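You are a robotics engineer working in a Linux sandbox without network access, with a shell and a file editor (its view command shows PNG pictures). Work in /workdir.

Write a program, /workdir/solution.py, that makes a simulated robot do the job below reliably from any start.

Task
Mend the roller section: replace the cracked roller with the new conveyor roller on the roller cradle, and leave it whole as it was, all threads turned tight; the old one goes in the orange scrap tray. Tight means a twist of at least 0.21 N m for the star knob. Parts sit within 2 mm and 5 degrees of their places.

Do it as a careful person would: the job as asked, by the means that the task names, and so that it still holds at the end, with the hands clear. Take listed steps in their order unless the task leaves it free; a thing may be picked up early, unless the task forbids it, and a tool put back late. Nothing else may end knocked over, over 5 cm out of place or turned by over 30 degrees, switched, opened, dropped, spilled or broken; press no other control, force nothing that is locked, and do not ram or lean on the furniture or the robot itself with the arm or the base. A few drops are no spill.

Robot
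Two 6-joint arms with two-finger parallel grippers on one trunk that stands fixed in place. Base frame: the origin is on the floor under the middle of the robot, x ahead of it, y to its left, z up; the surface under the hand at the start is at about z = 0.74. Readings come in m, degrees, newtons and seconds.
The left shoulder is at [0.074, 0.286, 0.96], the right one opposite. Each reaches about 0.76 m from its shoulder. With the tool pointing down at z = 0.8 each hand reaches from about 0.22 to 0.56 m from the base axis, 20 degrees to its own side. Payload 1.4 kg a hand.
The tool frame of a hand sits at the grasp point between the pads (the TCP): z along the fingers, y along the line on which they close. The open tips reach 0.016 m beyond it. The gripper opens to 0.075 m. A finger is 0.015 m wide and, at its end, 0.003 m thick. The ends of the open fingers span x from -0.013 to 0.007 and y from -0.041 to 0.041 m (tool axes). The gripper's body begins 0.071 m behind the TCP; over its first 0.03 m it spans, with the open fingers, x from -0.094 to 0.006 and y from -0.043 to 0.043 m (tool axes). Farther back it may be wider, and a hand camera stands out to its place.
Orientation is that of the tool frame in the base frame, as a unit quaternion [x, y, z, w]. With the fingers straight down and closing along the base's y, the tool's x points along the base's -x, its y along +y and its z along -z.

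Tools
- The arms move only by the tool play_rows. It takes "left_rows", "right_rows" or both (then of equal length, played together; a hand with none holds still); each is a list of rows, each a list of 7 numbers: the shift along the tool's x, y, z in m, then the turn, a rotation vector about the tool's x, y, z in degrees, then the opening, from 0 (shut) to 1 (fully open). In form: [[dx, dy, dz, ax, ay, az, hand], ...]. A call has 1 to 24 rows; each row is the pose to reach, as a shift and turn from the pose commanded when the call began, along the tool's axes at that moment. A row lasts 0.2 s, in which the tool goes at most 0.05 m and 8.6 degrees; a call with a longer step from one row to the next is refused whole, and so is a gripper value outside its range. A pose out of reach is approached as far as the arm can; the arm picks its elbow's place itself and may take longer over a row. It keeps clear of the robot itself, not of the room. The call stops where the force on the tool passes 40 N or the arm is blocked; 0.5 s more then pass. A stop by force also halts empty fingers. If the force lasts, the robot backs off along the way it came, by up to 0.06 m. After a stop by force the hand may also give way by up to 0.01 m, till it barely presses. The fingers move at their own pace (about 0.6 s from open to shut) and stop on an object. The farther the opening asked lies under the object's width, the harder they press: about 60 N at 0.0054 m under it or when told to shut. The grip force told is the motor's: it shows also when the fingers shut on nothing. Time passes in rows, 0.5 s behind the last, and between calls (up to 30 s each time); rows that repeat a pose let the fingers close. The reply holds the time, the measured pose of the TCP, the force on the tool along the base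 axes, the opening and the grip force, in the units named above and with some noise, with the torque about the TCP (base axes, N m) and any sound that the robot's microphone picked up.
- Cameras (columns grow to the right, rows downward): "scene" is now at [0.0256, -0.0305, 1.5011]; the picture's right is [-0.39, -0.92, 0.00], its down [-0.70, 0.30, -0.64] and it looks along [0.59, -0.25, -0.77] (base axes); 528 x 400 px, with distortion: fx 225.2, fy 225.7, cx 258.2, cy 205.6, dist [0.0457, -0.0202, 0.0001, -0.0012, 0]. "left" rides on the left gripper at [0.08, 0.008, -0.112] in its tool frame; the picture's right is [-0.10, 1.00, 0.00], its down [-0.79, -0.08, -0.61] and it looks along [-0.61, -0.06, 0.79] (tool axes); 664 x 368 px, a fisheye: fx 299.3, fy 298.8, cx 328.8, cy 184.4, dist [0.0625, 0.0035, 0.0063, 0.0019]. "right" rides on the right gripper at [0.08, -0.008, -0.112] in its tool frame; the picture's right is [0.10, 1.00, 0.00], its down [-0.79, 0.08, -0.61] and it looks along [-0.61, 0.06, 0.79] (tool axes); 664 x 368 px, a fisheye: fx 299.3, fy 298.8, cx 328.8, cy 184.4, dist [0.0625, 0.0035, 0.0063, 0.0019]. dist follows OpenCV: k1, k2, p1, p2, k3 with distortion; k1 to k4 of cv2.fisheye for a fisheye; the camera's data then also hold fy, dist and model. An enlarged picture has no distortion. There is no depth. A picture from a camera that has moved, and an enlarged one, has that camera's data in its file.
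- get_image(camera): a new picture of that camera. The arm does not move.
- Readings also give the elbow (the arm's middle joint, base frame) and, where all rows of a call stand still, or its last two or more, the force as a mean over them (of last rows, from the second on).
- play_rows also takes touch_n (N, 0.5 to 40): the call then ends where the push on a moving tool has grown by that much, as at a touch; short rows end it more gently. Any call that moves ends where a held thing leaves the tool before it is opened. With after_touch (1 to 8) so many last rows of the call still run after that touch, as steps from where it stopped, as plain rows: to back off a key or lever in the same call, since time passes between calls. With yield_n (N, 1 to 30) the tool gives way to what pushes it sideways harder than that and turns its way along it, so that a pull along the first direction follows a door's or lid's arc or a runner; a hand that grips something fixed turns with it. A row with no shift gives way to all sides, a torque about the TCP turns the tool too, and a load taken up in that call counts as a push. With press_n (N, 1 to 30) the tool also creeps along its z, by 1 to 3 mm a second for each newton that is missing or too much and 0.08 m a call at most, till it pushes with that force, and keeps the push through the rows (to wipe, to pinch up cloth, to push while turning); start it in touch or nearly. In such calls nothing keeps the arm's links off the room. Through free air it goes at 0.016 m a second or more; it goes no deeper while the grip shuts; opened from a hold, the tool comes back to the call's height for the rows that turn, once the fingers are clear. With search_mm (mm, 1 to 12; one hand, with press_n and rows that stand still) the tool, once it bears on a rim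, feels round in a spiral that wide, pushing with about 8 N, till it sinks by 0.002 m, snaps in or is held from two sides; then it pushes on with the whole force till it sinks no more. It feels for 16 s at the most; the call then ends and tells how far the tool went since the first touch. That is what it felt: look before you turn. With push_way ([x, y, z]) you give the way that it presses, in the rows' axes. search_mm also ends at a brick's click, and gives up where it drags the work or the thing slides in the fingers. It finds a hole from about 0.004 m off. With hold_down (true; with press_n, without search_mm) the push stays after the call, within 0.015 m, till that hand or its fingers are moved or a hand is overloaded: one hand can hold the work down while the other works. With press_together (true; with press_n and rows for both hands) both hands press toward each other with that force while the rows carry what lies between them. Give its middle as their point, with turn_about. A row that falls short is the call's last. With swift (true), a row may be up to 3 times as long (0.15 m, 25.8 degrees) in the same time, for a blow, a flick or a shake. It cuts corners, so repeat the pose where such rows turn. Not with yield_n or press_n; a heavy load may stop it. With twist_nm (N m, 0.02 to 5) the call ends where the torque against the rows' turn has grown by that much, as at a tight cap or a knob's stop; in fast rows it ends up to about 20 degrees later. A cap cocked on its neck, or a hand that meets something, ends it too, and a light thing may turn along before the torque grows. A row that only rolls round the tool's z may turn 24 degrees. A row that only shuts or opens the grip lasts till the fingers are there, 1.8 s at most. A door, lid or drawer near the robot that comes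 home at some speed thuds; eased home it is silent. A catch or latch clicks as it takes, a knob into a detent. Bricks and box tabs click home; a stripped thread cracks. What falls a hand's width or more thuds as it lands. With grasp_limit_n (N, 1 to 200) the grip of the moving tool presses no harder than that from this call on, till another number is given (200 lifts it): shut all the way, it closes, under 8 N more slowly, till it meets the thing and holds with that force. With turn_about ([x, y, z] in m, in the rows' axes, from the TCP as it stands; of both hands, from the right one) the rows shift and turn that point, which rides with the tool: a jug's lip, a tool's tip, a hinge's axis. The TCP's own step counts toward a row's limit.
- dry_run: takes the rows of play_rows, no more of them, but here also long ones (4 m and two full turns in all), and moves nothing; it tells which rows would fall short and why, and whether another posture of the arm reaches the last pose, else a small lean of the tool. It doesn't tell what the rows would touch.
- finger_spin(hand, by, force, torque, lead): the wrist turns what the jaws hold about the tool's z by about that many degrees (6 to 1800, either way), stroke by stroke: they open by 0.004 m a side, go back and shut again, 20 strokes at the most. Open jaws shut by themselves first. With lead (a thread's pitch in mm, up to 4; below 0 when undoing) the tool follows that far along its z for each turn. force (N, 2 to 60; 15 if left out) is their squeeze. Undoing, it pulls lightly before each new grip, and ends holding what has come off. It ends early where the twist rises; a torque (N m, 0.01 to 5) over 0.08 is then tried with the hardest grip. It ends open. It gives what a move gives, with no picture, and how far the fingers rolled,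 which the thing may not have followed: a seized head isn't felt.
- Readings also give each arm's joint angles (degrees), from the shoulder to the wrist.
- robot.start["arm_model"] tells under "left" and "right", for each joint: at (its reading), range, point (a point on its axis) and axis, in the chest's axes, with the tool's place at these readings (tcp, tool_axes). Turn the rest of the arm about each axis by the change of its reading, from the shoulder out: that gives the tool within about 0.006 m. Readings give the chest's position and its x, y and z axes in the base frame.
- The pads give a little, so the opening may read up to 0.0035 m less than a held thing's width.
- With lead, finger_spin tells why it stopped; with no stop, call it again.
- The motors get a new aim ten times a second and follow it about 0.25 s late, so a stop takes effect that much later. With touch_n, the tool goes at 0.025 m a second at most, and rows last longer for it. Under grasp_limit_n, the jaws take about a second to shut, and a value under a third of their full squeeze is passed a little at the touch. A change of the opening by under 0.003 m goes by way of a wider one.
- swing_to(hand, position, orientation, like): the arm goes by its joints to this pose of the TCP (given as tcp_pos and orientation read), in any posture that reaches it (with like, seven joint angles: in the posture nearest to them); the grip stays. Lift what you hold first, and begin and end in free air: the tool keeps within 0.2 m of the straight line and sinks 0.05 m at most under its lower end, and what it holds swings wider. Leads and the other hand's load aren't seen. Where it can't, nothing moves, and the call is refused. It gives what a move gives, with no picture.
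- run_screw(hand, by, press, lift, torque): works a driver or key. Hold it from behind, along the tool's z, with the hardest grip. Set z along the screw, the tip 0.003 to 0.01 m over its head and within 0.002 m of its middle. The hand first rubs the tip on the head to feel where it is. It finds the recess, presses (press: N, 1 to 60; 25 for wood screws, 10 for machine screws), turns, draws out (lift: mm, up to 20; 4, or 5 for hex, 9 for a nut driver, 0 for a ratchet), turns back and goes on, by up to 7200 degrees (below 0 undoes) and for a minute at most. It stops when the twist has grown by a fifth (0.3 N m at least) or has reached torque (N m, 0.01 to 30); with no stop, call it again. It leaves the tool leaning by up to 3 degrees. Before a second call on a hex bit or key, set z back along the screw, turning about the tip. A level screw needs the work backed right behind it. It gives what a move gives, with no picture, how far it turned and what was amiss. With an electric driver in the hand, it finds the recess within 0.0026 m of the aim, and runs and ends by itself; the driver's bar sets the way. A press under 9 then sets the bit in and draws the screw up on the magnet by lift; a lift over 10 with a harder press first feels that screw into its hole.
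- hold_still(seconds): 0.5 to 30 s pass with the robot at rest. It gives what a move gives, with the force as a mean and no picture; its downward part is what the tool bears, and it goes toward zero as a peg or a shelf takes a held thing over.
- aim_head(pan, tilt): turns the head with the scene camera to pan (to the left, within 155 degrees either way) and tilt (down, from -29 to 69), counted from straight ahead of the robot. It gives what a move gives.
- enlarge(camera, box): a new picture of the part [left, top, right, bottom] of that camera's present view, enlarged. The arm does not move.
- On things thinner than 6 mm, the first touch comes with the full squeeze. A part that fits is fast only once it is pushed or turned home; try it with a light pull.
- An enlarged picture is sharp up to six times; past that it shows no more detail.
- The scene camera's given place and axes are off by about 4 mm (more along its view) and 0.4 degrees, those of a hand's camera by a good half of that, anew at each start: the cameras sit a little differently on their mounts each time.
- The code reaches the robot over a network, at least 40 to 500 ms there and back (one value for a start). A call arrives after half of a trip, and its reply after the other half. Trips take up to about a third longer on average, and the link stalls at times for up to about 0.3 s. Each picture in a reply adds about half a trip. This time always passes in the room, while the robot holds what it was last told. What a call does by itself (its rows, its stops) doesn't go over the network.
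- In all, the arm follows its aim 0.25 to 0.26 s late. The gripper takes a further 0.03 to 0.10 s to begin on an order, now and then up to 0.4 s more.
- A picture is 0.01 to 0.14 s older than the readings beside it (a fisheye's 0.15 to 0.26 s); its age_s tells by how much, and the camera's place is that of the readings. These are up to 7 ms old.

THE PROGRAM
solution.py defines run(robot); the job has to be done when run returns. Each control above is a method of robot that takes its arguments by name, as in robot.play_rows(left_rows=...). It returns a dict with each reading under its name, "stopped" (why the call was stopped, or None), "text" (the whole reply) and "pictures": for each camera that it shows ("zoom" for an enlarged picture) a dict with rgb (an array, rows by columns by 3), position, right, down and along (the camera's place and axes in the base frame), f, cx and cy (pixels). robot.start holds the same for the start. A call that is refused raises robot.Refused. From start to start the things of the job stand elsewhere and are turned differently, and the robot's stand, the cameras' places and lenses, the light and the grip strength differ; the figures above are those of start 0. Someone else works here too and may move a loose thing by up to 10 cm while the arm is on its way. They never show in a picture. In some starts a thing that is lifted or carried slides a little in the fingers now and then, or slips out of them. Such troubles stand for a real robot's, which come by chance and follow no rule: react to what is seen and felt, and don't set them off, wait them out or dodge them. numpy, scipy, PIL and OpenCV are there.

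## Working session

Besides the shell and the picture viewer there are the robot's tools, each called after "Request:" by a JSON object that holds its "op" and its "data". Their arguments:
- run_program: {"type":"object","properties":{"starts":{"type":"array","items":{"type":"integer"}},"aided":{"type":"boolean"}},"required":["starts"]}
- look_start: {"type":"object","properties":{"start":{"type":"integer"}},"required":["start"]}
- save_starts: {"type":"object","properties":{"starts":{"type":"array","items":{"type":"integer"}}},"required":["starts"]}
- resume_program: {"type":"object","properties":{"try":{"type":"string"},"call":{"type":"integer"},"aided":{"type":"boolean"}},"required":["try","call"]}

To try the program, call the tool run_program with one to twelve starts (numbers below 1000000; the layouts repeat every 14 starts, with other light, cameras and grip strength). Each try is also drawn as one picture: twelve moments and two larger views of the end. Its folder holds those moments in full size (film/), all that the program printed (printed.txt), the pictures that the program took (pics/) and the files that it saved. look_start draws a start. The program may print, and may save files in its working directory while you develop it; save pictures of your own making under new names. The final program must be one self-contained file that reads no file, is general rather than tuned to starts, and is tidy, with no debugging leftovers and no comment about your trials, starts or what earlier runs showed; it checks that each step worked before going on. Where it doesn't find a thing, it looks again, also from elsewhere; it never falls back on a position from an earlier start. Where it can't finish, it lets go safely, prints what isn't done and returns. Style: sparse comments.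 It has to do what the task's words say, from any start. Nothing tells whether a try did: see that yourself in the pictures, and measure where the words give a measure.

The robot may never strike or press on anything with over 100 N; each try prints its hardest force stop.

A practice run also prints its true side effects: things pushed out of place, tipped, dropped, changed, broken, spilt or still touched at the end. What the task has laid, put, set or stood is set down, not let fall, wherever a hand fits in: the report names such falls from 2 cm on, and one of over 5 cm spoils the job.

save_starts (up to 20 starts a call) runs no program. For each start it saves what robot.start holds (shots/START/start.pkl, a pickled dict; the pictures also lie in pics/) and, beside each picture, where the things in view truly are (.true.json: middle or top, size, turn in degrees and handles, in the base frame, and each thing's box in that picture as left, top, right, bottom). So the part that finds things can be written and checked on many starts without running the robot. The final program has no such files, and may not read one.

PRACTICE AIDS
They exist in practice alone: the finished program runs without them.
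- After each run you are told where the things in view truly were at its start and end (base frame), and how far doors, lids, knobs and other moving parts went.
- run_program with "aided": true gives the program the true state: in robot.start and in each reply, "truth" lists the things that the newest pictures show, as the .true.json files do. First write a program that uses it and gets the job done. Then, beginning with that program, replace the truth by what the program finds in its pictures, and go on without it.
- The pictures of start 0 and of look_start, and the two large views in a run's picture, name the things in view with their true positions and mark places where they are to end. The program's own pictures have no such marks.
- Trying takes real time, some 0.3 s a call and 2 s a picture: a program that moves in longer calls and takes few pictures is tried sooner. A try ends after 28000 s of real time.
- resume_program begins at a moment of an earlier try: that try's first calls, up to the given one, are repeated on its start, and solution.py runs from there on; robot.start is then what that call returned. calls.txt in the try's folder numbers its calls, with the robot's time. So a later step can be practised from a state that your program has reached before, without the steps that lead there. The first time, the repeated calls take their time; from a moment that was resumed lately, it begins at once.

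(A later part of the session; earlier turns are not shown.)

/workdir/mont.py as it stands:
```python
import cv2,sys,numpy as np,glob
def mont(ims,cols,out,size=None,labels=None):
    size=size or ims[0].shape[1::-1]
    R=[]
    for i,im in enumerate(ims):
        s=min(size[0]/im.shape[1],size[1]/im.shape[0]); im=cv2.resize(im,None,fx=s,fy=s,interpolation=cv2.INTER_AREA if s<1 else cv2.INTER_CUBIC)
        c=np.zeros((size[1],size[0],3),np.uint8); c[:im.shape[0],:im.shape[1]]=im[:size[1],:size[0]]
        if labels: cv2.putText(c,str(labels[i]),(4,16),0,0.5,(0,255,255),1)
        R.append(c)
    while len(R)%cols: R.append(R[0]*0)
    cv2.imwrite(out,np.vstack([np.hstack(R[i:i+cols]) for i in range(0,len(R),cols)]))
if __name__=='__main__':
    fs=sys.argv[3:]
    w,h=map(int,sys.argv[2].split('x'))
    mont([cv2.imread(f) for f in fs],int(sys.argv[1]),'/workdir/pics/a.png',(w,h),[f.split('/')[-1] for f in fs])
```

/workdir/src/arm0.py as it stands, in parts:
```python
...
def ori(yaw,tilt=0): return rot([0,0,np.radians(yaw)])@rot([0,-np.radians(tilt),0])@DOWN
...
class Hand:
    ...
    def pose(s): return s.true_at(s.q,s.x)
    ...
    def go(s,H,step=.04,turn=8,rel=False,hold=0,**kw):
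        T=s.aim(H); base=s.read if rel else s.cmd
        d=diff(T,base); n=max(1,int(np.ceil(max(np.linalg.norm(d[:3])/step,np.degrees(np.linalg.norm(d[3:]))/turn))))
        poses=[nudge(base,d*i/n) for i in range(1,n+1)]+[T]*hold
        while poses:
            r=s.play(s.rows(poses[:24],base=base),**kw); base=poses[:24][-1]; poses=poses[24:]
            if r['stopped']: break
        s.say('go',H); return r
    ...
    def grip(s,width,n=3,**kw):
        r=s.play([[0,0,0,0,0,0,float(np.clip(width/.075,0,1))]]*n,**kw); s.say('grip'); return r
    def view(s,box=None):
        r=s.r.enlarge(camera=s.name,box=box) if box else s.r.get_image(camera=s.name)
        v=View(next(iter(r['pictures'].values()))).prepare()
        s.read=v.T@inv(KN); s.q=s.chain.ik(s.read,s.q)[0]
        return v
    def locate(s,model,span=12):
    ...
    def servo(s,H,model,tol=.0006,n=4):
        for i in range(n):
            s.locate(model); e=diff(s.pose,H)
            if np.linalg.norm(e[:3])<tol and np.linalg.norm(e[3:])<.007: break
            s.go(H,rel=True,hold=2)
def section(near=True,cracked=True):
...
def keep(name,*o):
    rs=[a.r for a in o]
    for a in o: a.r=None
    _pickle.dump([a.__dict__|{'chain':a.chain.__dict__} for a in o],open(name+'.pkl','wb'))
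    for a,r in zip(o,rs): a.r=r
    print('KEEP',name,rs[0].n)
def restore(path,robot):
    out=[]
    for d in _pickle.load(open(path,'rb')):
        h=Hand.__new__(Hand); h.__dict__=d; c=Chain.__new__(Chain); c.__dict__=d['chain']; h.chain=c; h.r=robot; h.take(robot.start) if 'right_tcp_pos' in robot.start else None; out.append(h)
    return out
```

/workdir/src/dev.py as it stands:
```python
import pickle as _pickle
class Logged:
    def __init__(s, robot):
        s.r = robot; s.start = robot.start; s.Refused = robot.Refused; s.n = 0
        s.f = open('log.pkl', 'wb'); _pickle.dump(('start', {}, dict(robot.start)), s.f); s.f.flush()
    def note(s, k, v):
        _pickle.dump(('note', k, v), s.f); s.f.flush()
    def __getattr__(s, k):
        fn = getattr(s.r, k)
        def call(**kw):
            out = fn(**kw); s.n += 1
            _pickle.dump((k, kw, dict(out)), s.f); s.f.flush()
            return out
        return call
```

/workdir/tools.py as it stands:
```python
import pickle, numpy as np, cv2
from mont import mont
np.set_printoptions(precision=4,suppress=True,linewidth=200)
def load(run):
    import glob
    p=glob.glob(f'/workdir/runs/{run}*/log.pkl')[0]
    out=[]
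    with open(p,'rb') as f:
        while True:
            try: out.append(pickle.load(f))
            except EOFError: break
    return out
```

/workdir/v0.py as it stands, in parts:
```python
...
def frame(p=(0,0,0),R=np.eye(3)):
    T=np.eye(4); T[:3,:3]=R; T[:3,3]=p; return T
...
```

Request:
{"op": "resume_program", "data": {"try": "007_start1", "call": 33, "aided": true}}

```text
start 1: the program ran to its end; ended at 419 s after 95 calls; force stops 0; side effects: none; picture: runs/009_start1/film.png
truly, at the start (base frame, m): conveyor roller middle [0.515, -0.023, 0.785], turned -90.0 degrees; conveyor roller middle [0.515, -0.074, 0.785], turned -90.0 degrees; conveyor roller middle [0.515, -0.125, 0.785], turned -90.0 degrees; conveyor roller middle [0.662, -0.376, 0.752], turned -171.0 degrees; conveyor roller middle [0.515, -0.226, 0.785], turned -90.0 degrees; conveyor roller middle [0.515, -0.277, 0.785], turned -90.0 degrees; guide rail middle [0.455, -0.15, 0.8], turned -90.0 degrees; guide rail middle [0.575, -0.15, 0.8], turned -90.0 degrees; star knob middle [0.455, -0.15, 0.82], turned -90.0 degrees; star knob middle [0.575, -0.15, 0.82], turned -90.0 degrees; cracked roller middle [0.515, -0.175, 0.785], turned -90.0 degrees; orange scrap tray top [0.515, 0.16, 0.744], turned -90.0 degrees; bearing box middle [0.24, 0.01, 0.757], turned -95.0 degrees; photo eye box middle [0.28, -0.41, 0.755], turned -98.0 degrees; scrap tray middle [0.515, 0.16, 0.757], turned -90.0 degrees; roller cradle middle [0.515, -0.45, 0.749], turned -90.0 degrees
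truly, at the end (base frame, m): conveyor roller middle [0.515, -0.023, 0.785], turned -90.0 degrees; conveyor roller middle [0.515, -0.074, 0.785], turned -90.0 degrees; conveyor roller middle [0.515, -0.124, 0.785], turned -90.0 degrees; conveyor roller middle [0.662, -0.376, 0.752], turned -171.0 degrees; conveyor roller middle [0.515, -0.226, 0.785], turned -90.0 degrees; conveyor roller middle [0.515, -0.277, 0.785], turned -90.0 degrees; guide rail middle [0.455, -0.15, 0.8], turned -90.0 degrees; guide rail middle [0.575, -0.15, 0.8], turned -90.0 degrees; star knob middle [0.518, -0.146, 0.76], turned -4.0 degrees; star knob middle [0.575, -0.15, 0.82], turned -90.0 degrees; cracked roller middle [0.515, -0.176, 0.785], turned -90.0 degrees; orange scrap tray top [0.515, 0.16, 0.744], turned -90.0 degrees; bearing box middle [0.24, 0.01, 0.757], turned -95.0 degrees; roller cradle middle [0.515, -0.45, 0.749], turned -90.0 degrees; photo eye box middle [0.28, -0.41, 0.755], turned -98.0 degrees; scrap tray middle [0.515, 0.16, 0.757], turned -90.0 degrees
sweep r at [-61.    1.8  52.4] err [-1.   1.8  2.9 -0.6  0.1  0. ] F [1.8, 0.7, -0.5] M [0.02, 0.02, -0.02] open 0.0449 0.1 
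[108] 385.3 grip r at [-59.8   1.9  54.3] err  F [0.2, 0.0, 0.2] M [0.01, 0.0, 0.02] open 0.0 33.0 
[109] 388.6 sweep r at [-59.8   0.9  52. ] err [ 0.2  0.9  2.  -0.7  0.5 -0.4] F [-2.6, -0.6, -0.5] M [0.02, -0.03, -0.02] open 0.0 32.4 
[110] 390.0 go r at [-60.5   0.3  54.7] err [-0.5  0.3 -0.3 -0.7  0.6 -0.4] F [0.3, -0.2, -0.5] M [0.0, 0.02, -0.01] open 0.0 33.4 
[111] 390.9 go r at [-60.5   0.5  52.5] err [-0.5  0.5  2.5 -0.6  0.4 -0.4] F [1.1, 0.3, 1.2] M [-0.01, -0.01, -0.01] open 0.0 32.3 
[112] 392.2 grip r at [-61.    0.5  51.7] err  F [1.4, 1.0, -0.3] M [0.0, -0.02, -0.02] open 0.0446 0.1 
[113] 394.8 sweep r at [-60.4   2.5  52.8] err [-0.4  2.5  2.8 -0.8  0.3 -0.1] F [2.5, 1.2, 0.0] M [0.0, 0.01, 0.01] open 0.0446 0.1 
[114] 397.5 grip r at [-60.9   1.3  54.3] err  F [-0.5, -0.2, -0.7] M [0.02, 0.0, 0.02] open 0.0 38.9 
[115] 400.8 sweep r at [-60.4   0.7  52.6] err [-0.4  0.7  2.1 -0.6  0.4 -0.6] F [3.0, 2.0, -1.2] M [0.02, 0.01, -0.02] open 0.0 39.6 
[116] 402.1 go r at [-60.9   0.2  55.4] err [-0.9  0.2 -0.1 -0.7  0.5 -0.6] F [0.9, -0.4, 0.2] M [0.02, 0.02, -0.02] open 0.0 39.4 
[117] 403.1 go r at [-59.    0.9  54.3] err [ 1.   0.9  3.8 -0.4 -0.1 -0.6] F [1.7, 1.0, 0.2] M [0.01, 0.05, 0.0] open 0.0 39.0 
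[118] 404.3 grip r at [-60.5   0.1  53. ] err  F [-1.1, 0.5, 1.2] M [-0.04, -0.01, 0.0] open 0.0452 0.0 
[119] 406.8 sweep r at [-60.3   1.7  52.3] err [-0.3  1.7  1.8 -0.8  0.3 -0.2] F [3.0, 0.8, -0.5] M [-0.01, 0.01, 0.05] open 0.0452 0.0 
  locate good 0.83 innov [ 0.  -0.8 -0.7 -0.   0.2 -0. ] pose [-59.5   0.4  51.4]
[121] 408.7 go r at [-60.4   0.2  51.1] err [-0.4  0.2  0.6 -0.1  0.2 -0.2] F [0.6, 0.4, -0.9] M [-0.05, 0.01, -0.02] open 0.0452 0.0 
  locate good 0.87 innov [-0.4  1.1  0.2  0.1  0.1  0.1] pose [-59.8   1.2  51.3]
[123] 410.6 go r at [-60.5  -0.1  50. ] err [-0.5 -0.1 -0.5  0.2 -0.1  0.3] F [0.2, 0.5, 0.1] M [0.01, 0.02, -0.02] open 0.0452 0.1 
[124] 413.5 grip r at [-60.1  -0.1  52.2] err  F [0.1, 0.5, 0.3] M [0.0, 0.01, -0.01] open 0.0 21.9 
[125] 416.7 sweep r at [-59.2   1.4  53.5] err [ 0.8  1.4  2.5 -0.5  0.3 -0.6] F [1.1, 0.5, -0.4] M [0.0, 0.01, -0.04] open 0.0 22.3 
[126] 418.0 go r at [-60.4   0.8  58.2] err [-0.4  0.8  2.2 -0.6  0.4 -0.5] F [-0.6, 0.1, 1.1] M [-0.01, -0.01, 0.0] open 0.0 21.8 
  locate good 0.69 innov [ 0.2  0.8  0.1  0.1 -0.7 -0.1] pose [-59.3   1.6  59. ]
KEEP k 128
```

```bash
cd /workdir; d=$(ls -d runs/* | tail -1); echo $d; cat $d/printed.txt | head -40; python3 mont.py 2 664x664 $(ls $d/pics/*_zoom.png | tail -2)
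```

```text
runs/009_start1
[34] 258.1 go r at [-59.8   0.9  45.7] err [ 0.2  0.9  1.2 -0.4  0.6 -0.1] F [1.3, 0.5, 1.0] M [-0.02, 0.0, 0.04] open 0.0446 0.0 
[35] 261.7 sweep r at [-59.3  -1.2  46.6] err [ 0.7 -1.2  2.1 -0.5  0.2 -0.2] F [2.8, 1.1, -1.0] M [-0.02, 0.01, 0.04] open 0.0446 0.1 
  locate good 0.80 innov [ 1.7 -1.  -2.2 -0.3 -0.1 -0.1] pose [-57.9  -1.3  44.1]
[37] 263.5 go r at [-60.8  -0.5  44.2] err [-0.8 -0.5 -0.3 -0.1  0.1 -0.1] F [0.5, -0.3, 0.4] M [-0.02, -0.01, 0.03] open 0.0446 0.1 
  locate good 0.85 innov [ 0.   0.8 -0.1 -0.   0.2  0. ] pose [-60.2  -0.1  44.1]
[39] 265.7 grip r at [-59.8   0.5  46.3] err  F [-0.2, 0.3, 0.0] M [-0.01, -0.01, 0.0] open 0.0315 19.4 
[41] 269.2 sweep r at [-61.9  -2.2  45.3] err [-1.9 -2.2  0.3 -0.8  1.  -2. ] F [-1.1, -0.8, -1.2] M [-0.04, -0.09, -0.18] open 0.0313 20.0 
[42] 270.6 go r at [-61.7  -1.9  46.5] err [-1.7 -1.9 -3.5 -1.3  0.9 -1.1] F [0.2, -0.8, -0.3] M [-0.01, 0.01, -0.02] open 0.0312 19.3 
[43] 271.5 go r at [-61.2  -2.3  46.2] err [-1.2 -2.3  1.2 -1.1  0.7 -0.7] F [0.1, 0.1, -1.1] M [0.01, -0.01, -0.01] open 0.0312 19.3 
[44] 272.4 grip r at [-60.8  -1.2  46.9] err  F [0.1, 1.6, -1.2] M [0.0, 0.01, -0.02] open 0.0454 0.0 
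[45] 274.9 sweep r at [-59.4   1.3  47.8] err [ 0.6  1.3  2.8 -0.4  0.2 -0. ] F [2.4, 0.6, 0.0] M [-0.04, -0.04, 0.05] open 0.0454 0.1 
[46] 276.7 grip r at [-60.4   1.7  48.3] err  F [-1.7, -0.1, 0.2] M [-0.03, -0.04, 0.01] open 0.0313 19.0 
[47] 279.9 sweep r at [-61.2  -2.1  47.9] err [-1.2 -2.1  2.4 -1.1  0.6 -0.8] F [0.9, 0.5, 1.9] M [0.01, 0.01, -0.03] open 0.031 19.9 
[48] 281.2 go r at [-61.   -2.   50.2] err [-1.  -2.  -0.3 -1.2  0.7 -0.8] F [-0.4, -0.1, -0.7] M [-0.02, -0.02, 0.0] open 0.031 19.7 
[49] 282.2 go r at [-60.8  -2.   49.7] err [-0.8 -2.   4.2 -1.1  0.6 -0.8] F [-0.8, 0.1, -0.9] M [-0.04, -0.01, 0.01] open 0.031 19.6 
[50] 283.4 grip r at [-60.3  -1.5  49.7] err  F [0.0, -1.1, 0.0] M [0.0, -0.02, 0.01] open 0.0448 0.1 
[51] 285.9 sweep r at [-60.8   1.3  47.9] err [-0.8  1.3  2.4 -0.7  0.7  0. ] F [-0.2, 0.2, -0.2] M [0.03, 0.01, -0.01] open 0.0448 0.1 
[52] 287.6 grip r at [-60.4   1.1  48.2] err  F [-0.5, 0.4, -0.5] M [-0.06, 0.0, 0.01] open 0.0309 20.1 
[53] 290.8 sweep r at [-61.   -1.4  47.6] err [-1.  -1.4  1.6 -0.9  0.4 -0.4] F [2.3, 0.4, 0.0] M [-0.04, -0.01, -0.05] open 0.031 18.7 
[54] 292.2 go r at [-61.7  -0.5  51. ] err [-1.7 -0.5  0.  -0.9  0.4 -0.4] F [1.3, 0.3, -0.9] M [-0.01, 0.01, 0.04] open 0.031 18.7 
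[55] 293.1 go r at [-61.6  -0.5  49.8] err [-1.6 -0.5  3.8 -0.9  0.4 -0.3] F [0.7, 0.1, -0.4] M [-0.05, 0.01, -0.03] open 0.031 19.6 
[56] 294.2 grip r at [-61.    0.3  50.2] err  F [0.0, 1.1, 0.2] M [-0.02, 0.02, 0.04] open 0.0449 0.0 
[57] 296.8 sweep r at [-60.6   2.2  48.6] err [-0.6  2.2  2.6 -0.9  0.2 -0. ] F [2.2, 0.7, -0.8] M [0.0, 0.05, 0.01] open 0.0449 0.1 
[58] 298.5 grip r at [-60.5   1.2  49. ] err  F [0.1, 0.3, -0.3] M [0.01, -0.03, 0.03] open 0.0308 19.7 
[59] 301.7 sweep r at [-61.7  -1.6  46.9] err [-1.7 -1.6  0.4 -1.3  0.9 -2. ] F [0.7, -0.4, 0.8] M [-0.08, -0.19, -0.18] open 0.0306 16.9 
[60] 303.0 go r at [-61.2  -2.   48.2] err [-1.2 -2.  -3.3 -1.3  1.  -1.3] F [-0.4, -0.1, -0.8] M [0.01, -0.02, -0.03] open 0.0302 16.9 
[61] 303.9 go r at [-61.4  -2.1  46.9] err [-1.4 -2.1  0.4 -1.3  1.  -1.2] F [-2.3, -1.5, -0.3] M [0.01, 0.03, 0.0] open 0.0302 16.9 
[62] 305.1 grip r at [-60.8  -0.3  47.6] err  F [-0.2, 0.2, 0.9] M [-0.02, 0.0, 0.03] open 0.0455 0.1 
[63] 307.8 sweep r at [-59.    1.2  48.9] err [ 1.   1.2  2.4 -0.5  0.4 -0.3] F [1.8, 1.2, -0.2] M [-0.05, 0.0, -0.01] open 0.0455 0.0 
  locate good 0.86 innov [ 0.1  0.6 -1.8 -0.2  0.1  0.1] pose [-58.7   2.   46.7]
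[65] 309.6 go r at [-61.1   0.5  46.5] err [-1.1  0.5 -0.  -0.1  0.2 -0. ] F [1.3, -0.1, -0.1] M [-0.03, 0.0, -0.04] open 0.0455 0.1 
  locate good 0.87 innov [-0.1  0.2  0.1  0.   0.   0. ] pose [-60.7   0.9  46.5]
[67] 311.4 go r at [-60.    0.3  49.1] err [-0.   0.3  2.6  0.1 -0.4 -0.1] F [-0.9, 0.0, 0.2] M [-0.04, 0.04, 0.02] open 0.0455 0.1 
[68] 313.2 grip r at [-59.7   0.1  49.4] err  F [0.2, 0.0, -0.2] M [-0.04, 0.01, 0.01] open 0.0303 19.7 
[69] 316.5 sweep r at [-61.1  -0.1  49.9] err [-1.1 -0.1  2.9 -0.9  0.8 -0.5] F [2.0, 1.6, -0.4] M [-0.01, 0.04, 0.0] open 0.0303 19.8 
[70] 317.9 go r at [-61.2  -0.3  53.3] err [-1.2 -0.3  1.3 -0.7  0.4 -0.6] F [0.3, 0.6, -1.0] M [0.02, 0.01, -0.03] open 0.0303 19.0 
[71] 318.8 go r at [-61.6   0.3  51.7] err [-1.6  0.3  4.7 -0.7  0.4 -0.5] F [0.6, 0.3, 0.5] M [-0.02, 0.06, -0.02] open 0.0303 18.9 
[72] 320.0 grip r at [-59.7   0.9  51.3] err  F [-1.0, -0.9, 0.3] M [0.04, -0.02, -0.03] open 0.0455 0.0 
[73] 322.5 sweep r at [-60.4   1.   48.7] err [-0.4  1.   1.7 -0.6  0.6 -0.1] F [2.0, -0.1, -0.7] M [-0.02, -0.02, 0.03] open 0.0455 0.1 
[74] 324.3 grip r at [-60.1   0.3  49. ] err  F [-0.2, -0.1, -0.9] M [0.01, -0.01, 0.0] open 0.0305 19.8 
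```

View /workdir/pics/a.png

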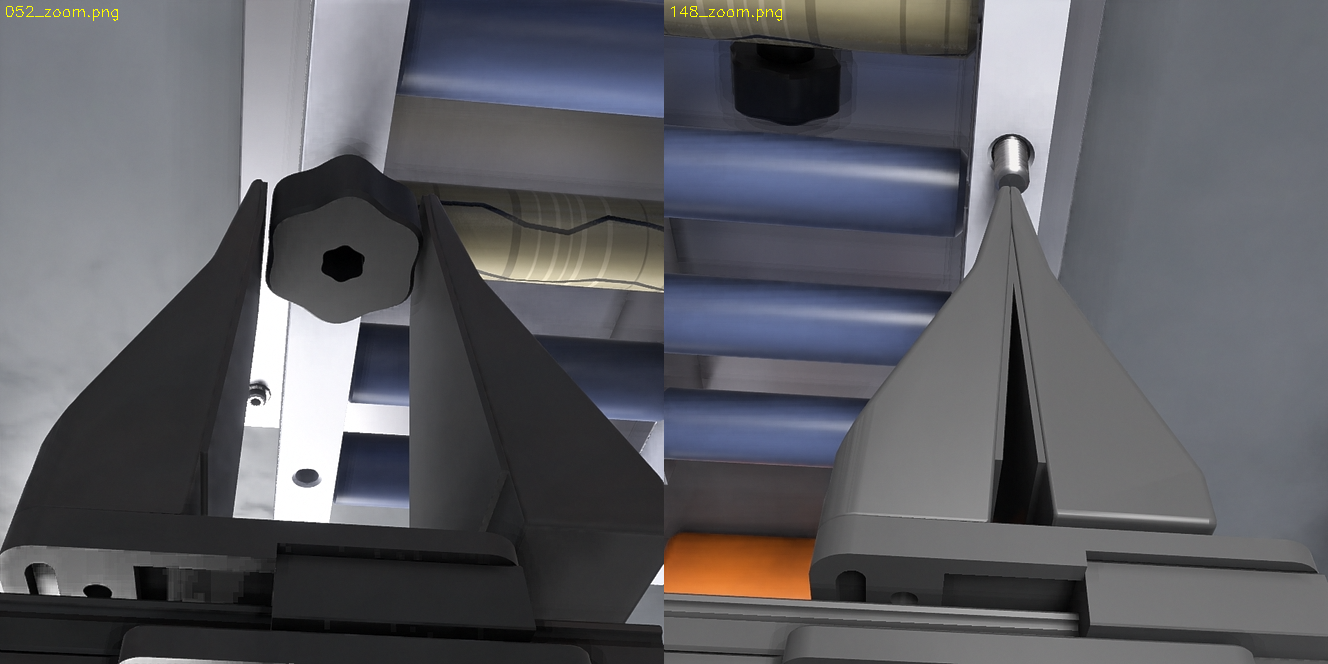

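```bash
cd /workdir; d=$(ls -d runs/* | tail -1); cat $d/printed.txt | sed -n 41,75p; python3 - <<'E'
from tools import *
L=load('009')
keys=set()
for i,(k,kw,r) in enumerate(L):
    if k=='note': continue
    for a in r: 
        if a not in keys: keys.add(a); 
        if 'sound' in a or 'heard' in a: print(i+33,a,r[a])
    if 'truth' in r and r.get('pictures'): print(i+33,[(t['centre'],t['yaw'],t['tilt']) for t in r['truth'] if t['name']=='star knob' and t['centre'][0]<.55])
print(keys)
E
```

```text
[75] 327.9 sweep r at [-61.4   1.3  47.8] err [-1.4  1.3  0.3 -0.6  0.6 -2.3] F [0.0, 1.1, 0.5] M [-0.02, -0.1, -0.24] open 0.0311 19.6 
[76] 329.3 go r at [-61.4   0.9  48.3] err [-1.4  0.9 -4.2 -0.5  0.7 -1.1] F [-0.2, -0.3, -0.7] M [-0.01, -0.02, -0.02] open 0.0311 18.9 
[77] 330.2 go r at [-61.    1.4  47.8] err [-1.   1.4  0.3 -0.6  0.5 -1. ] F [1.7, 0.1, 2.8] M [0.05, -0.01, 0.01] open 0.0311 19.7 
[78] 331.4 grip r at [-61.    2.1  48.8] err  F [-2.8, -1.0, -0.5] M [0.0, -0.01, 0.01] open 0.045 0.0 
[79] 334.0 sweep r at [-61.5   2.4  49.9] err [-1.5  2.4  2.4 -0.5  0.5  0.2] F [2.3, -0.1, 0.1] M [0.01, 0.04, -0.01] open 0.045 0.0 
[80] 335.7 grip r at [-60.    1.8  51.6] err  F [0.6, -0.8, 0.6] M [-0.01, 0.02, -0.02] open 0.0311 19.1 
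[81] 338.9 sweep r at [-60.8  -1.9  50.7] err [-0.8 -1.9  2.7 -1.   0.8 -0.6] F [0.5, 0.6, 1.3] M [0.0, -0.04, -0.03] open 0.0311 19.4 
[82] 340.2 go r at [-61.3  -1.8  52. ] err [-1.3 -1.8 -1.  -1.   0.8 -0.6] F [-0.2, 0.0, 0.4] M [0.01, 0.01, -0.01] open 0.0311 19.4 
[83] 341.1 go r at [-61.2  -1.6  51.1] err [-1.2 -1.6  3.1 -1.   0.8 -0.6] F [0.1, -0.5, -0.5] M [-0.05, -0.02, 0.02] open 0.0311 19.4 
[84] 342.2 grip r at [-60.6  -0.   50.9] err  F [0.2, -0.4, 0.1] M [-0.01, 0.01, -0.03] open 0.045 0.0 
[85] 344.8 sweep r at [-60.3   1.1  49.6] err [-0.3  1.1  1.6 -0.6  0.6 -0.1] F [0.4, -0.4, 0.0] M [0.02, -0.02, 0.01] open 0.045 0.1 
[86] 346.3 grip r at [-59.2   1.7  51.4] err  F [0.5, 0.0, 2.0] M [-0.04, -0.01, 0.04] open 0.0312 19.4 
[87] 349.4 sweep r at [-61.   -1.5  50.6] err [-1.  -1.5  2.1 -1.   0.6 -0.5] F [2.0, 0.8, 0.3] M [0.0, 0.02, -0.01] open 0.0312 18.9 
[88] 350.8 go r at [-61.4  -1.6  52.5] err [-1.4 -1.6 -1.  -0.9  0.5 -0.6] F [0.4, 0.0, -0.8] M [-0.02, -0.02, 0.0] open 0.0312 19.6 
[89] 351.7 go r at [-61.5  -1.1  50.3] err [-1.5 -1.1  1.8 -1.   0.4 -0.5] F [-0.9, -0.4, -0.7] M [0.01, 0.01, 0.02] open 0.0311 19.4 
[90] 352.9 grip r at [-61.5  -1.6  51.2] err  F [0.2, 1.0, 0.2] M [-0.02, -0.01, -0.02] open 0.0449 0.2 
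[91] 355.4 sweep r at [-59.8   2.1  50.1] err [ 0.2  2.1  1.6 -0.8  0.7 -0.2] F [1.8, 0.0, 0.0] M [-0.01, 0.01, 0.0] open 0.0449 0.1 
  locate good 0.85 innov [-0.4  0.3 -0.9 -0.   0.1  0.1] pose [-59.7   2.3  48.9]
[93] 357.3 go r at [-60.4   1.   49.2] err [-0.4  1.   0.7 -0.1 -0.3 -0. ] F [0.3, 0.3, -0.5] M [-0.04, 0.01, -0.01] open 0.0449 0.0 
  locate good 0.85 innov [ 0.1  0.2 -0.  -0.1  0.1  0. ] pose [-59.6   1.3  49. ]
[95] 359.1 go r at [-61.1  -0.2  47.7] err [-1.1 -0.2 -0.8 -0.1 -0.3  0. ] F [0.8, 0.5, -0.3] M [-0.05, 0.02, 0.0] open 0.0449 0.0 
[96] 360.8 grip r at [-61.   -0.2  47.5] err  F [-1.3, 0.5, -0.2] M [-0.01, -0.02, 0.01] open 0.0312 18.7 
[97] 363.9 sweep r at [-58.3  -0.2  53.4] err [ 1.7 -0.2  4.4 -0.4  0.1 -0.8] F [1.4, 1.6, 0.6] M [-0.02, -0.01, -0.02] open 0.0312 19.3 
[98] 365.3 go r at [-60.4   0.4  54.6] err [-0.4  0.4  0.6 -0.7  0.5 -0.5] F [0.3, -1.3, 0.3] M [0.0, 0.0, 0.0] open 0.0312 18.6 
[99] 366.2 go r at [-59.1   2.   52.9] err [ 0.9  2.   3.9 -0.4  0.2 -0.4] F [0.2, -0.5, 0.4] M [0.0, 0.0, 0.04] open 0.0312 19.1 
[100] 367.4 grip r at [-58.9   2.   53. ] err  F [-0.4, -0.4, 0.0] M [-0.01, 0.04, 0.01] open 0.0452 0.4 
[101] 370.0 sweep r at [-59.8   2.4  50.9] err [ 0.2  2.4  1.9 -0.7  0.5 -0.1] F [1.4, 0.9, -0.4] M [0.02, -0.02, 0.0] open 0.0448 0.0 
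[102] 373.1 grip r at [-59.5   1.9  52.8] err  F [-0.3, -0.6, 0.5] M [0.01, 0.01, 0.01] open 0.0 5.0 
[103] 376.2 sweep r at [-60.6   1.6  50.6] err [-0.6  1.6  1.1 -0.8  0.6 -0.4] F [1.3, 1.1, 1.2] M [-0.02, 0.02, -0.01] open 0.0 4.9 
[104] 377.6 go r at [-61.6   0.8  53.5] err [-1.6  0.8 -1.  -0.8  0.6 -0.4] F [0.6, -0.1, -0.4] M [0.03, 0.01, 0.0] open 0.0 4.8 
[105] 378.6 go r at [-60.1   1.3  52.1] err [-0.1  1.3  2.6 -0.5  0.3 -0.4] F [0.0, 0.8, 0.0] M [0.02, 0.0, -0.02] open 0.0 5.2 
[106] 379.9 grip r at [-60.4   0.2  51.4] err  F [0.5, 0.7, -0.6] M [-0.01, -0.04, 0.01] open 0.0449 0.1 
[107] 382.5 sweep r at [-61.    1.8  52.4] err [-1.   1.8  2.9 -0.6  0.1  0. ] F [1.8, 0.7, -0.5] M [0.02, 0.02, -0.02] open 0.0449 0.1 
[108] 385.3 grip r at [-59.8   1.9  54.3] err  F [0.2, 0.0, 0.2] M [0.01, 0.0, 0.02] open 0.0 33.0 
[109] 388.6 sweep r at [-59.8   0.9  52. ] err [ 0.2  0.9  2.  -0.7  0.5 -0.4] F [-2.6, -0.6, -0.5] M [0.02, -0.03, -0.02] open 0.0 32.4 
33 [([0.455, -0.15, 0.827], 29.0, 0)]
36 [([0.455, -0.15, 0.827], 29.0, 0)]
38 [([0.455, -0.15, 0.827], 29.0, 0)]
40 [([0.455, -0.15, 0.829], 29.0, 0)]
64 [([0.455, -0.15, 0.827], -45.0, 0)]
66 [([0.455, -0.15, 0.827], -45.0, 0)]
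92 [([0.455, -0.15, 0.827], -64.0, 0)]
94 [([0.455, -0.15, 0.827], -64.0, 0)]
120 [([0.518, -0.146, 0.76], -4.0, 90)]
122 [([0.518, -0.146, 0.76], -4.0, 90)]
127 [([0.518, -0.146, 0.76], -4.0, 90)]
128 [([0.518, -0.146, 0.76], -4.0, 90)]
{'right_orientation', 'truth', 'right_joint angles', 'left_grip_force', 'left_elbow', 'stopped', 'left_mean force', 'taken', 'left_joint angles', 'left_ft_force', 'text', 'right_mean force', 'chest axes', 'left_tcp_pos', 'left_orientation', 'arm_model', 'right_ft_force', 't', 'right_opening', 'pictures', 'right_elbow', 'left_moment', 'right_tcp_pos', 'left_opening', '2.53 times; it has an f, cx and cy of its own', 'right_moment', 'chest position', 'right_grip_force', 'head pan, tilt', "right joints allow a turn about the tool's z of"}
```

```bash
cd /workdir; cat > src/x2.py <<'E'
def run(robot):
    robot=Logged(robot); robot.n=128
    L,A=restore('/workdir/runs/009_start1/k.pkl',robot); m=section()
    A.grip(.04,1,grasp_limit_n=200)
    A.go(frame([-.06,0,.06],ori(90))); A.servo(frame([-.06,0,.06],ori(90)),m,.001,2)
    A.view([250,60,420,220])
    H=frame([-.06,0,.021],ori(90)); A.go(H,step=.01,hold=1); A.servo(H,m,.001,3)
    A.grip(0,2); A.locate(m); A.view([210,100,450,300])
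    A.go(frame([-.06,0,.075],ori(90)),step=.005,hold=1); m=section(False); A.locate(m); A.view([180,0,480,300])
    A.go(frame([-.15,0,.075],ori(90)),step=.02)
    A.go(frame([-.15,0,-.02],ori(90)),step=.02); A.locate(m)
    A.go(frame([-.15,0,-.04],ori(90)),step=.005,touch_n=4); A.locate(m)
    A.grip(.04,1)
    A.go(frame([-.15,0,.06],ori(90)),step=.02)
    for p,yaw,tilt,box in [([-.06,-.0254,.03],0,0,[250,60,420,200]),([-.07,-.0254,.03],90,0,[250,60,420,200]),([-.02,-.0254,.03],90,0,[330,60,500,200]),([-.07,-.09,.03],90,0,[250,60,420,200]),([.02,-.0254,.03],0,15,[250,80,420,220]),([.0,-.0254,.03],90,0,[150,40,320,180])]:
        A.g=1; A.go(frame([*p[:2],.055],ori(yaw,tilt)),hold=1); A.go(frame([*p[:2],.045],ori(yaw,tilt)),hold=2); A.locate(m); A.view(box); robot.note('cam',A.pose@A.K)
    A.go(frame([-.0,-.0254,.06],ori(0)),hold=1)
    keep('k',L,A)
E
cat src/dev.py v0.py src/arm0.py src/x2.py > solution.py
```

```text
(no output)
```

Request:
{"op": "resume_program", "data": {"try": "009_start1", "call": 128, "aided": true}}

```text
start 1: the program ran to its end; ended at 483 s after 52 calls; force stops 0; side effects: none; picture: runs/010_start1/film.png
truly, at the start (base frame, m): conveyor roller middle [0.515, -0.023, 0.785], turned -90.0 degrees; conveyor roller middle [0.515, -0.074, 0.785], turned -90.0 degrees; conveyor roller middle [0.515, -0.125, 0.785], turned -90.0 degrees; conveyor roller middle [0.662, -0.376, 0.752], turned -171.0 degrees; conveyor roller middle [0.515, -0.226, 0.785], turned -90.0 degrees; conveyor roller middle [0.515, -0.277, 0.785], turned -90.0 degrees; guide rail middle [0.455, -0.15, 0.8], turned -90.0 degrees; guide rail middle [0.575, -0.15, 0.8], turned -90.0 degrees; star knob middle [0.455, -0.15,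 0.82], turned -90.0 degrees; star knob middle [0.575, -0.15, 0.82], turned -90.0 degrees; cracked roller middle [0.515, -0.175, 0.785], turned -90.0 degrees; orange scrap tray top [0.515, 0.16, 0.744], turned -90.0 degrees; bearing box middle [0.24, 0.01, 0.757], turned -95.0 degrees; photo eye box middle [0.28, -0.41, 0.755], turned -98.0 degrees; scrap tray middle [0.515, 0.16, 0.757], turned -90.0 degrees; roller cradle middle [0.515, -0.45, 0.749], turned -90.0 degrees
truly, at the end (base frame, m): conveyor roller middle [0.515, -0.023, 0.785], turned -90.0 degrees; conveyor roller middle [0.515, -0.074, 0.785], turned -90.0 degrees; conveyor roller middle [0.515, -0.125, 0.785], turned -90.0 degrees; conveyor roller middle [0.662, -0.376, 0.752], turned -171.0 degrees; conveyor roller middle [0.515, -0.226, 0.785], turned -90.0 degrees; conveyor roller middle [0.515, -0.277, 0.785], turned -90.0 degrees; guide rail middle [0.455, -0.15, 0.8], turned -90.0 degrees; guide rail middle [0.575, -0.15, 0.8], turned -90.0 degrees; star knob middle [0.385, -0.115, 0.75], turned 122.0 degrees; star knob middle [0.575, -0.15, 0.82], turned -90.0 degrees; cracked roller middle [0.515, -0.175, 0.785], turned -90.0 degrees; orange scrap tray top [0.515, 0.16, 0.744], turned -90.0 degrees; roller cradle middle [0.515, -0.45, 0.749], turned -90.0 degrees; leaflet middle [0.799, -0.046, 0.873], turned -97.0 degrees; bearing box middle [0.24, 0.01, 0.757], turned -95.0 degrees; scrap tray middle [0.515, 0.16, 0.757], turned -90.0 degrees
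  31.7  -33.9]
[154] 447.9 grip r at [-132.5   32.2  -33. ] err  F [0.2, -0.1, 1.5] M [-0.02, -0.01, -0.03] open 0.0406 0.1 
[155] 449.6 go r at [-140.1   24.9   57.1] err [ 9.9 24.9 -2.9  2.  -1.5 -8.5] F [-0.5, -0.1, -0.5] M [0.0, -0.01, -0.01] open 0.0406 0.1 
[156] 453.0 go r at [-56.9 -14.5  56.1] err [ 3.1 10.9  1.1  2.2 -1.7 -8.1] F [-0.9, 0.1, 0.1] M [-0.01, 0.01, 0.03] open 0.0748 0.1 
[157] 454.3 go r at [-54.9 -12.4  48.4] err [ 5.1 13.   3.4  2.3 -2.  -8.3] F [0.2, 0.0, 0.9] M [0.02, 0.03, 0.01] open 0.0748 0.0 
  locate good 0.65 innov [ 0.1 -0.2  0.3  0.5 -0.3  0. ] pose [-53.9 -12.2  49. ]
[160] 458.6 go r at [-66.2 -12.4  53. ] err [ 3.8 13.  -2.   2.1 -1.1 -8.9] F [2.1, 1.5, -0.6] M [-0.02, 0.07, -0.01] open 0.0748 0.1 
[161] 459.9 go r at [-63.6 -11.7  48.7] err [ 6.4 13.7  3.7  2.4 -1.7 -8.9] F [0.2, -0.8, -0.4] M [0.0, 0.02, 0.01] open 0.0748 0.0 
  locate good 0.64 innov [-0.2 -0.2  1.3 -0.1  0.4 -0. ] pose [-63.4 -11.5  49.7]
[164] 462.2 go r at [-17.5 -17.8  57.8] err [ 2.5  7.6  2.8  2.3 -2.  -8.8] F [-0.6, 0.5, -0.4] M [0.02, -0.04, 0.0] open 0.0748 0.1 
[165] 463.5 go r at [-17.5 -18.4  48.2] err [ 2.5  7.   3.2  2.2 -1.7 -8.8] F [0.6, 0.1, 0.3] M [-0.01, -0.02, -0.02] open 0.0748 0.0 
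  locate good 0.67 innov [-2.4  1.3  1.6 -0.1 -0.1  0.2] pose [-18.9 -17.2  49.5]
[168] 466.0 go r at [-76.3 -77.5  48.9] err [-6.3 12.5 -6.1  1.9 -1.4 -8.7] F [1.7, 0.8, -0.2] M [-0.01, -0.02, -0.02] open 0.0748 0.0 
[169] 467.3 go r at [-76.1 -76.4  44.3] err [-6.1 13.6 -0.7  2.2 -1.7 -8.6] F [-0.4, 0.7, 0.1] M [0.0, 0.03, 0.0] open 0.0748 0.0 
  locate good 0.64 innov [-0.1  1.5 -1.2  0.1  0.2 -0.1] pose [-75.9 -75.2  43.2]
[172] 471.5 go r at [ 22.2 -25.7  60.8] err [ 2.2 -0.3  5.8  2.3 -2.  -8.3] F [1.9, 0.2, 0.2] M [0.01, 0.03, 0.02] open 0.0748 0.0 
[173] 472.8 go r at [ 21.9 -25.   49. ] err [ 1.9  0.4  4.   2.4 -1.7 -8.7] F [0.3, -0.5, 0.4] M [-0.03, 0.02, 0.01] open 0.0748 0.0 
  locate good 0.68 innov [-0.8 -3.2  0.1  0.  -0.3 -0.3] pose [ 22.3 -27.9  49.2]
[176] 477.1 go r at [  5.3 -21.8  56.7] err [ 5.3  3.6  1.7  2.4 -1.5 -9. ] F [0.5, 0.3, 0.5] M [-0.01, 0.01, 0.02] open 0.0748 0.1 
[177] 478.4 go r at [  3.9 -22.7  47.1] err [ 3.9  2.7  2.1  2.4 -1.5 -9. ] F [0.8, 1.4, 0.3] M [0.01, 0.04, 0.01] open 0.0748 0.2 
  locate good 0.72 innov [-4.5  0.4  2.7 -1.2 -1.1 -0.6] pose [  2.1 -22.2  48.8]
[180] 482.6 go r at [  4.3 -23.6  57.4] err [ 4.3  1.8 -2.6  2.2 -1.6 -8.1] F [0.8, 0.9, 0.1] M [-0.02, 0.0, 0.02] open 0.0748 0.0 
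KEEP k 180
```

```bash
cd /workdir; d=$(ls -d runs/* | tail -1); echo $d; cat $d/printed.txt | head -24; python3 mont.py 3 664x664 $(ls $d/pics/*_zoom.png | tail -9)
```

```text
runs/010_start1
[129] 421.3 grip r at [-43.5  18.7  56.7] err  F [1.5, 1.6, -0.3] M [0.0, -0.03, 0.01] open 0.0399 0.1 
[130] 422.2 go r at [-50.4  15.1  58.4] err [ 9.6 15.1 -1.6  2.7 -1.8 -8.2] F [0.1, -0.4, -1.4] M [0.01, 0.03, -0.04] open 0.0399 0.1 
  locate good 0.77 innov [2.1 2.7 0.9 0.1 0.1 0.2] pose [-49.6  17.   58.7]
[132] 424.3 go r at [-62.6  -2.9  58.9] err [-2.6 -2.9 -1.1 -0.6  0.4 -0.7] F [1.0, 0.5, -1.4] M [0.0, 0.02, -0.01] open 0.0399 0.0 
  locate good 0.68 innov [-0.8  0.4  1.5 -0.4  0.8 -0.1] pose [-63.2  -2.7  59.2]
[134] 426.1 go r at [-60.9  -1.4  61. ] err [-0.9 -1.4  1.  -0.  -0.1  0.2] F [-0.2, -0.4, -0.8] M [0.0, 0.0, -0.02] open 0.0399 0.0 
[136] 428.5 go r at [-55.3  10.8  24.4] err [ 4.7 10.8  3.4  1.8 -1.  -8.6] F [0.1, -0.4, 0.4] M [-0.03, 0.03, 0.0] open 0.0399 0.1 
  locate good 0.71 innov [ 1.2 -0.7  1.3 -0.4  0.5 -0.3] pose [-53.8  10.2  24.8]
[138] 430.5 go r at [-59.3   1.4  14.6] err [ 0.7  1.4 -6.4 -0.   0.1 -0.1] F [0.7, 0.1, -0.2] M [0.01, 0.02, -0.04] open 0.0399 0.1 
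  locate good 0.62 innov [-0.   1.5 -3.9 -0.2 -2.1 -0.2] pose [-58.2   2.7  14. ]
[140] 432.4 go r at [-58.7   0.9  21.4] err [ 1.3  0.9  0.4  0.1 -0.5 -0.1] F [0.5, -0.2, -0.3] M [0.03, -0.01, -0.01] open 0.0399 0.0 
  locate good 0.62 innov [-0.8  1.9 -1.9 -0.  -1.   0.1] pose [-58.4   2.3  21.2]
[142] 434.2 go r at [-61.2  -1.   22.2] err [-1.2 -1.   1.2 -0.1  0.1  0.5] F [0.2, 0.4, 0.0] M [0.0, 0.02, 0.03] open 0.0399 0.1 
[143] 435.6 grip r at [-61.6  -1.4  22.3] err  F [-0.8, 0.3, -0.3] M [0.02, 0.0, 0.01] open 0.0291 51.7 
  locate good 0.66 innov [-0.5  1.3 -4.5 -0.2 -2.4 -0.1] pose [-60.9  -0.6  21.9]
[146] 439.6 go r at [-56.8   8.6  72.1] err [ 3.2  8.6 -2.9  1.6 -0.6 -8.2] F [-0.5, -0.5, 0.1] M [0.02, 0.0, 0.03] open 0.0291 51.9 
  locate good 0.64 innov [ 0.9 -2.6  0.4  0.6  0.2  0.1] pose [-56.6   7.5  73. ]
[149] 442.2 go r at [-140.4   20.7   71.7] err [ 9.6 20.7 -3.3  2.  -1.  -8.9] F [1.3, -0.1, 0.4] M [-0.03, -0.01, -0.01] open 0.0291 52.1 
[150] 443.9 go r at [-137.3   28.8  -18.5] err [12.7 28.8  1.5  2.4 -1.4 -8.7] F [0.5, -1.7, -0.7] M [-0.02, 0.03, -0.02] open 0.0291 52.0 
  locate good 0.47 innov [ 2.5  2.7  0.8 -0.1  0.1 -0.1] pose [-134.3   31.5  -18.2]
[152] 446.2 go r at [-137.5   30.4  -34.6] err [12.5 30.4  5.4  2.4 -1.8 -8.9] F [-1.2, -1.7, 3.2] M [0.02, 0.05, 0.02] open 0.0291 52.3 
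  locate good 0.45 innov [-3.8  4.2  0.6 -0.7 -0.4 -1.7] pose [-136.5   31.7  -33.9]
[154] 447.9 grip r at [-132.5   32.2  -33. ] err  F [0.2, -0.1, 1.5] M [-0.02, -0.01, -0.03] open 0.0406 0.1 
[155] 449.6 go r at [-140.1   24.9   57.1] err [ 9.9 24.9 -2.9  2.  -1.5 -8.5] F [-0.5, -0.1, -0.5] M [0.0, -0.01, -0.01] open 0.0406 0.1 
```

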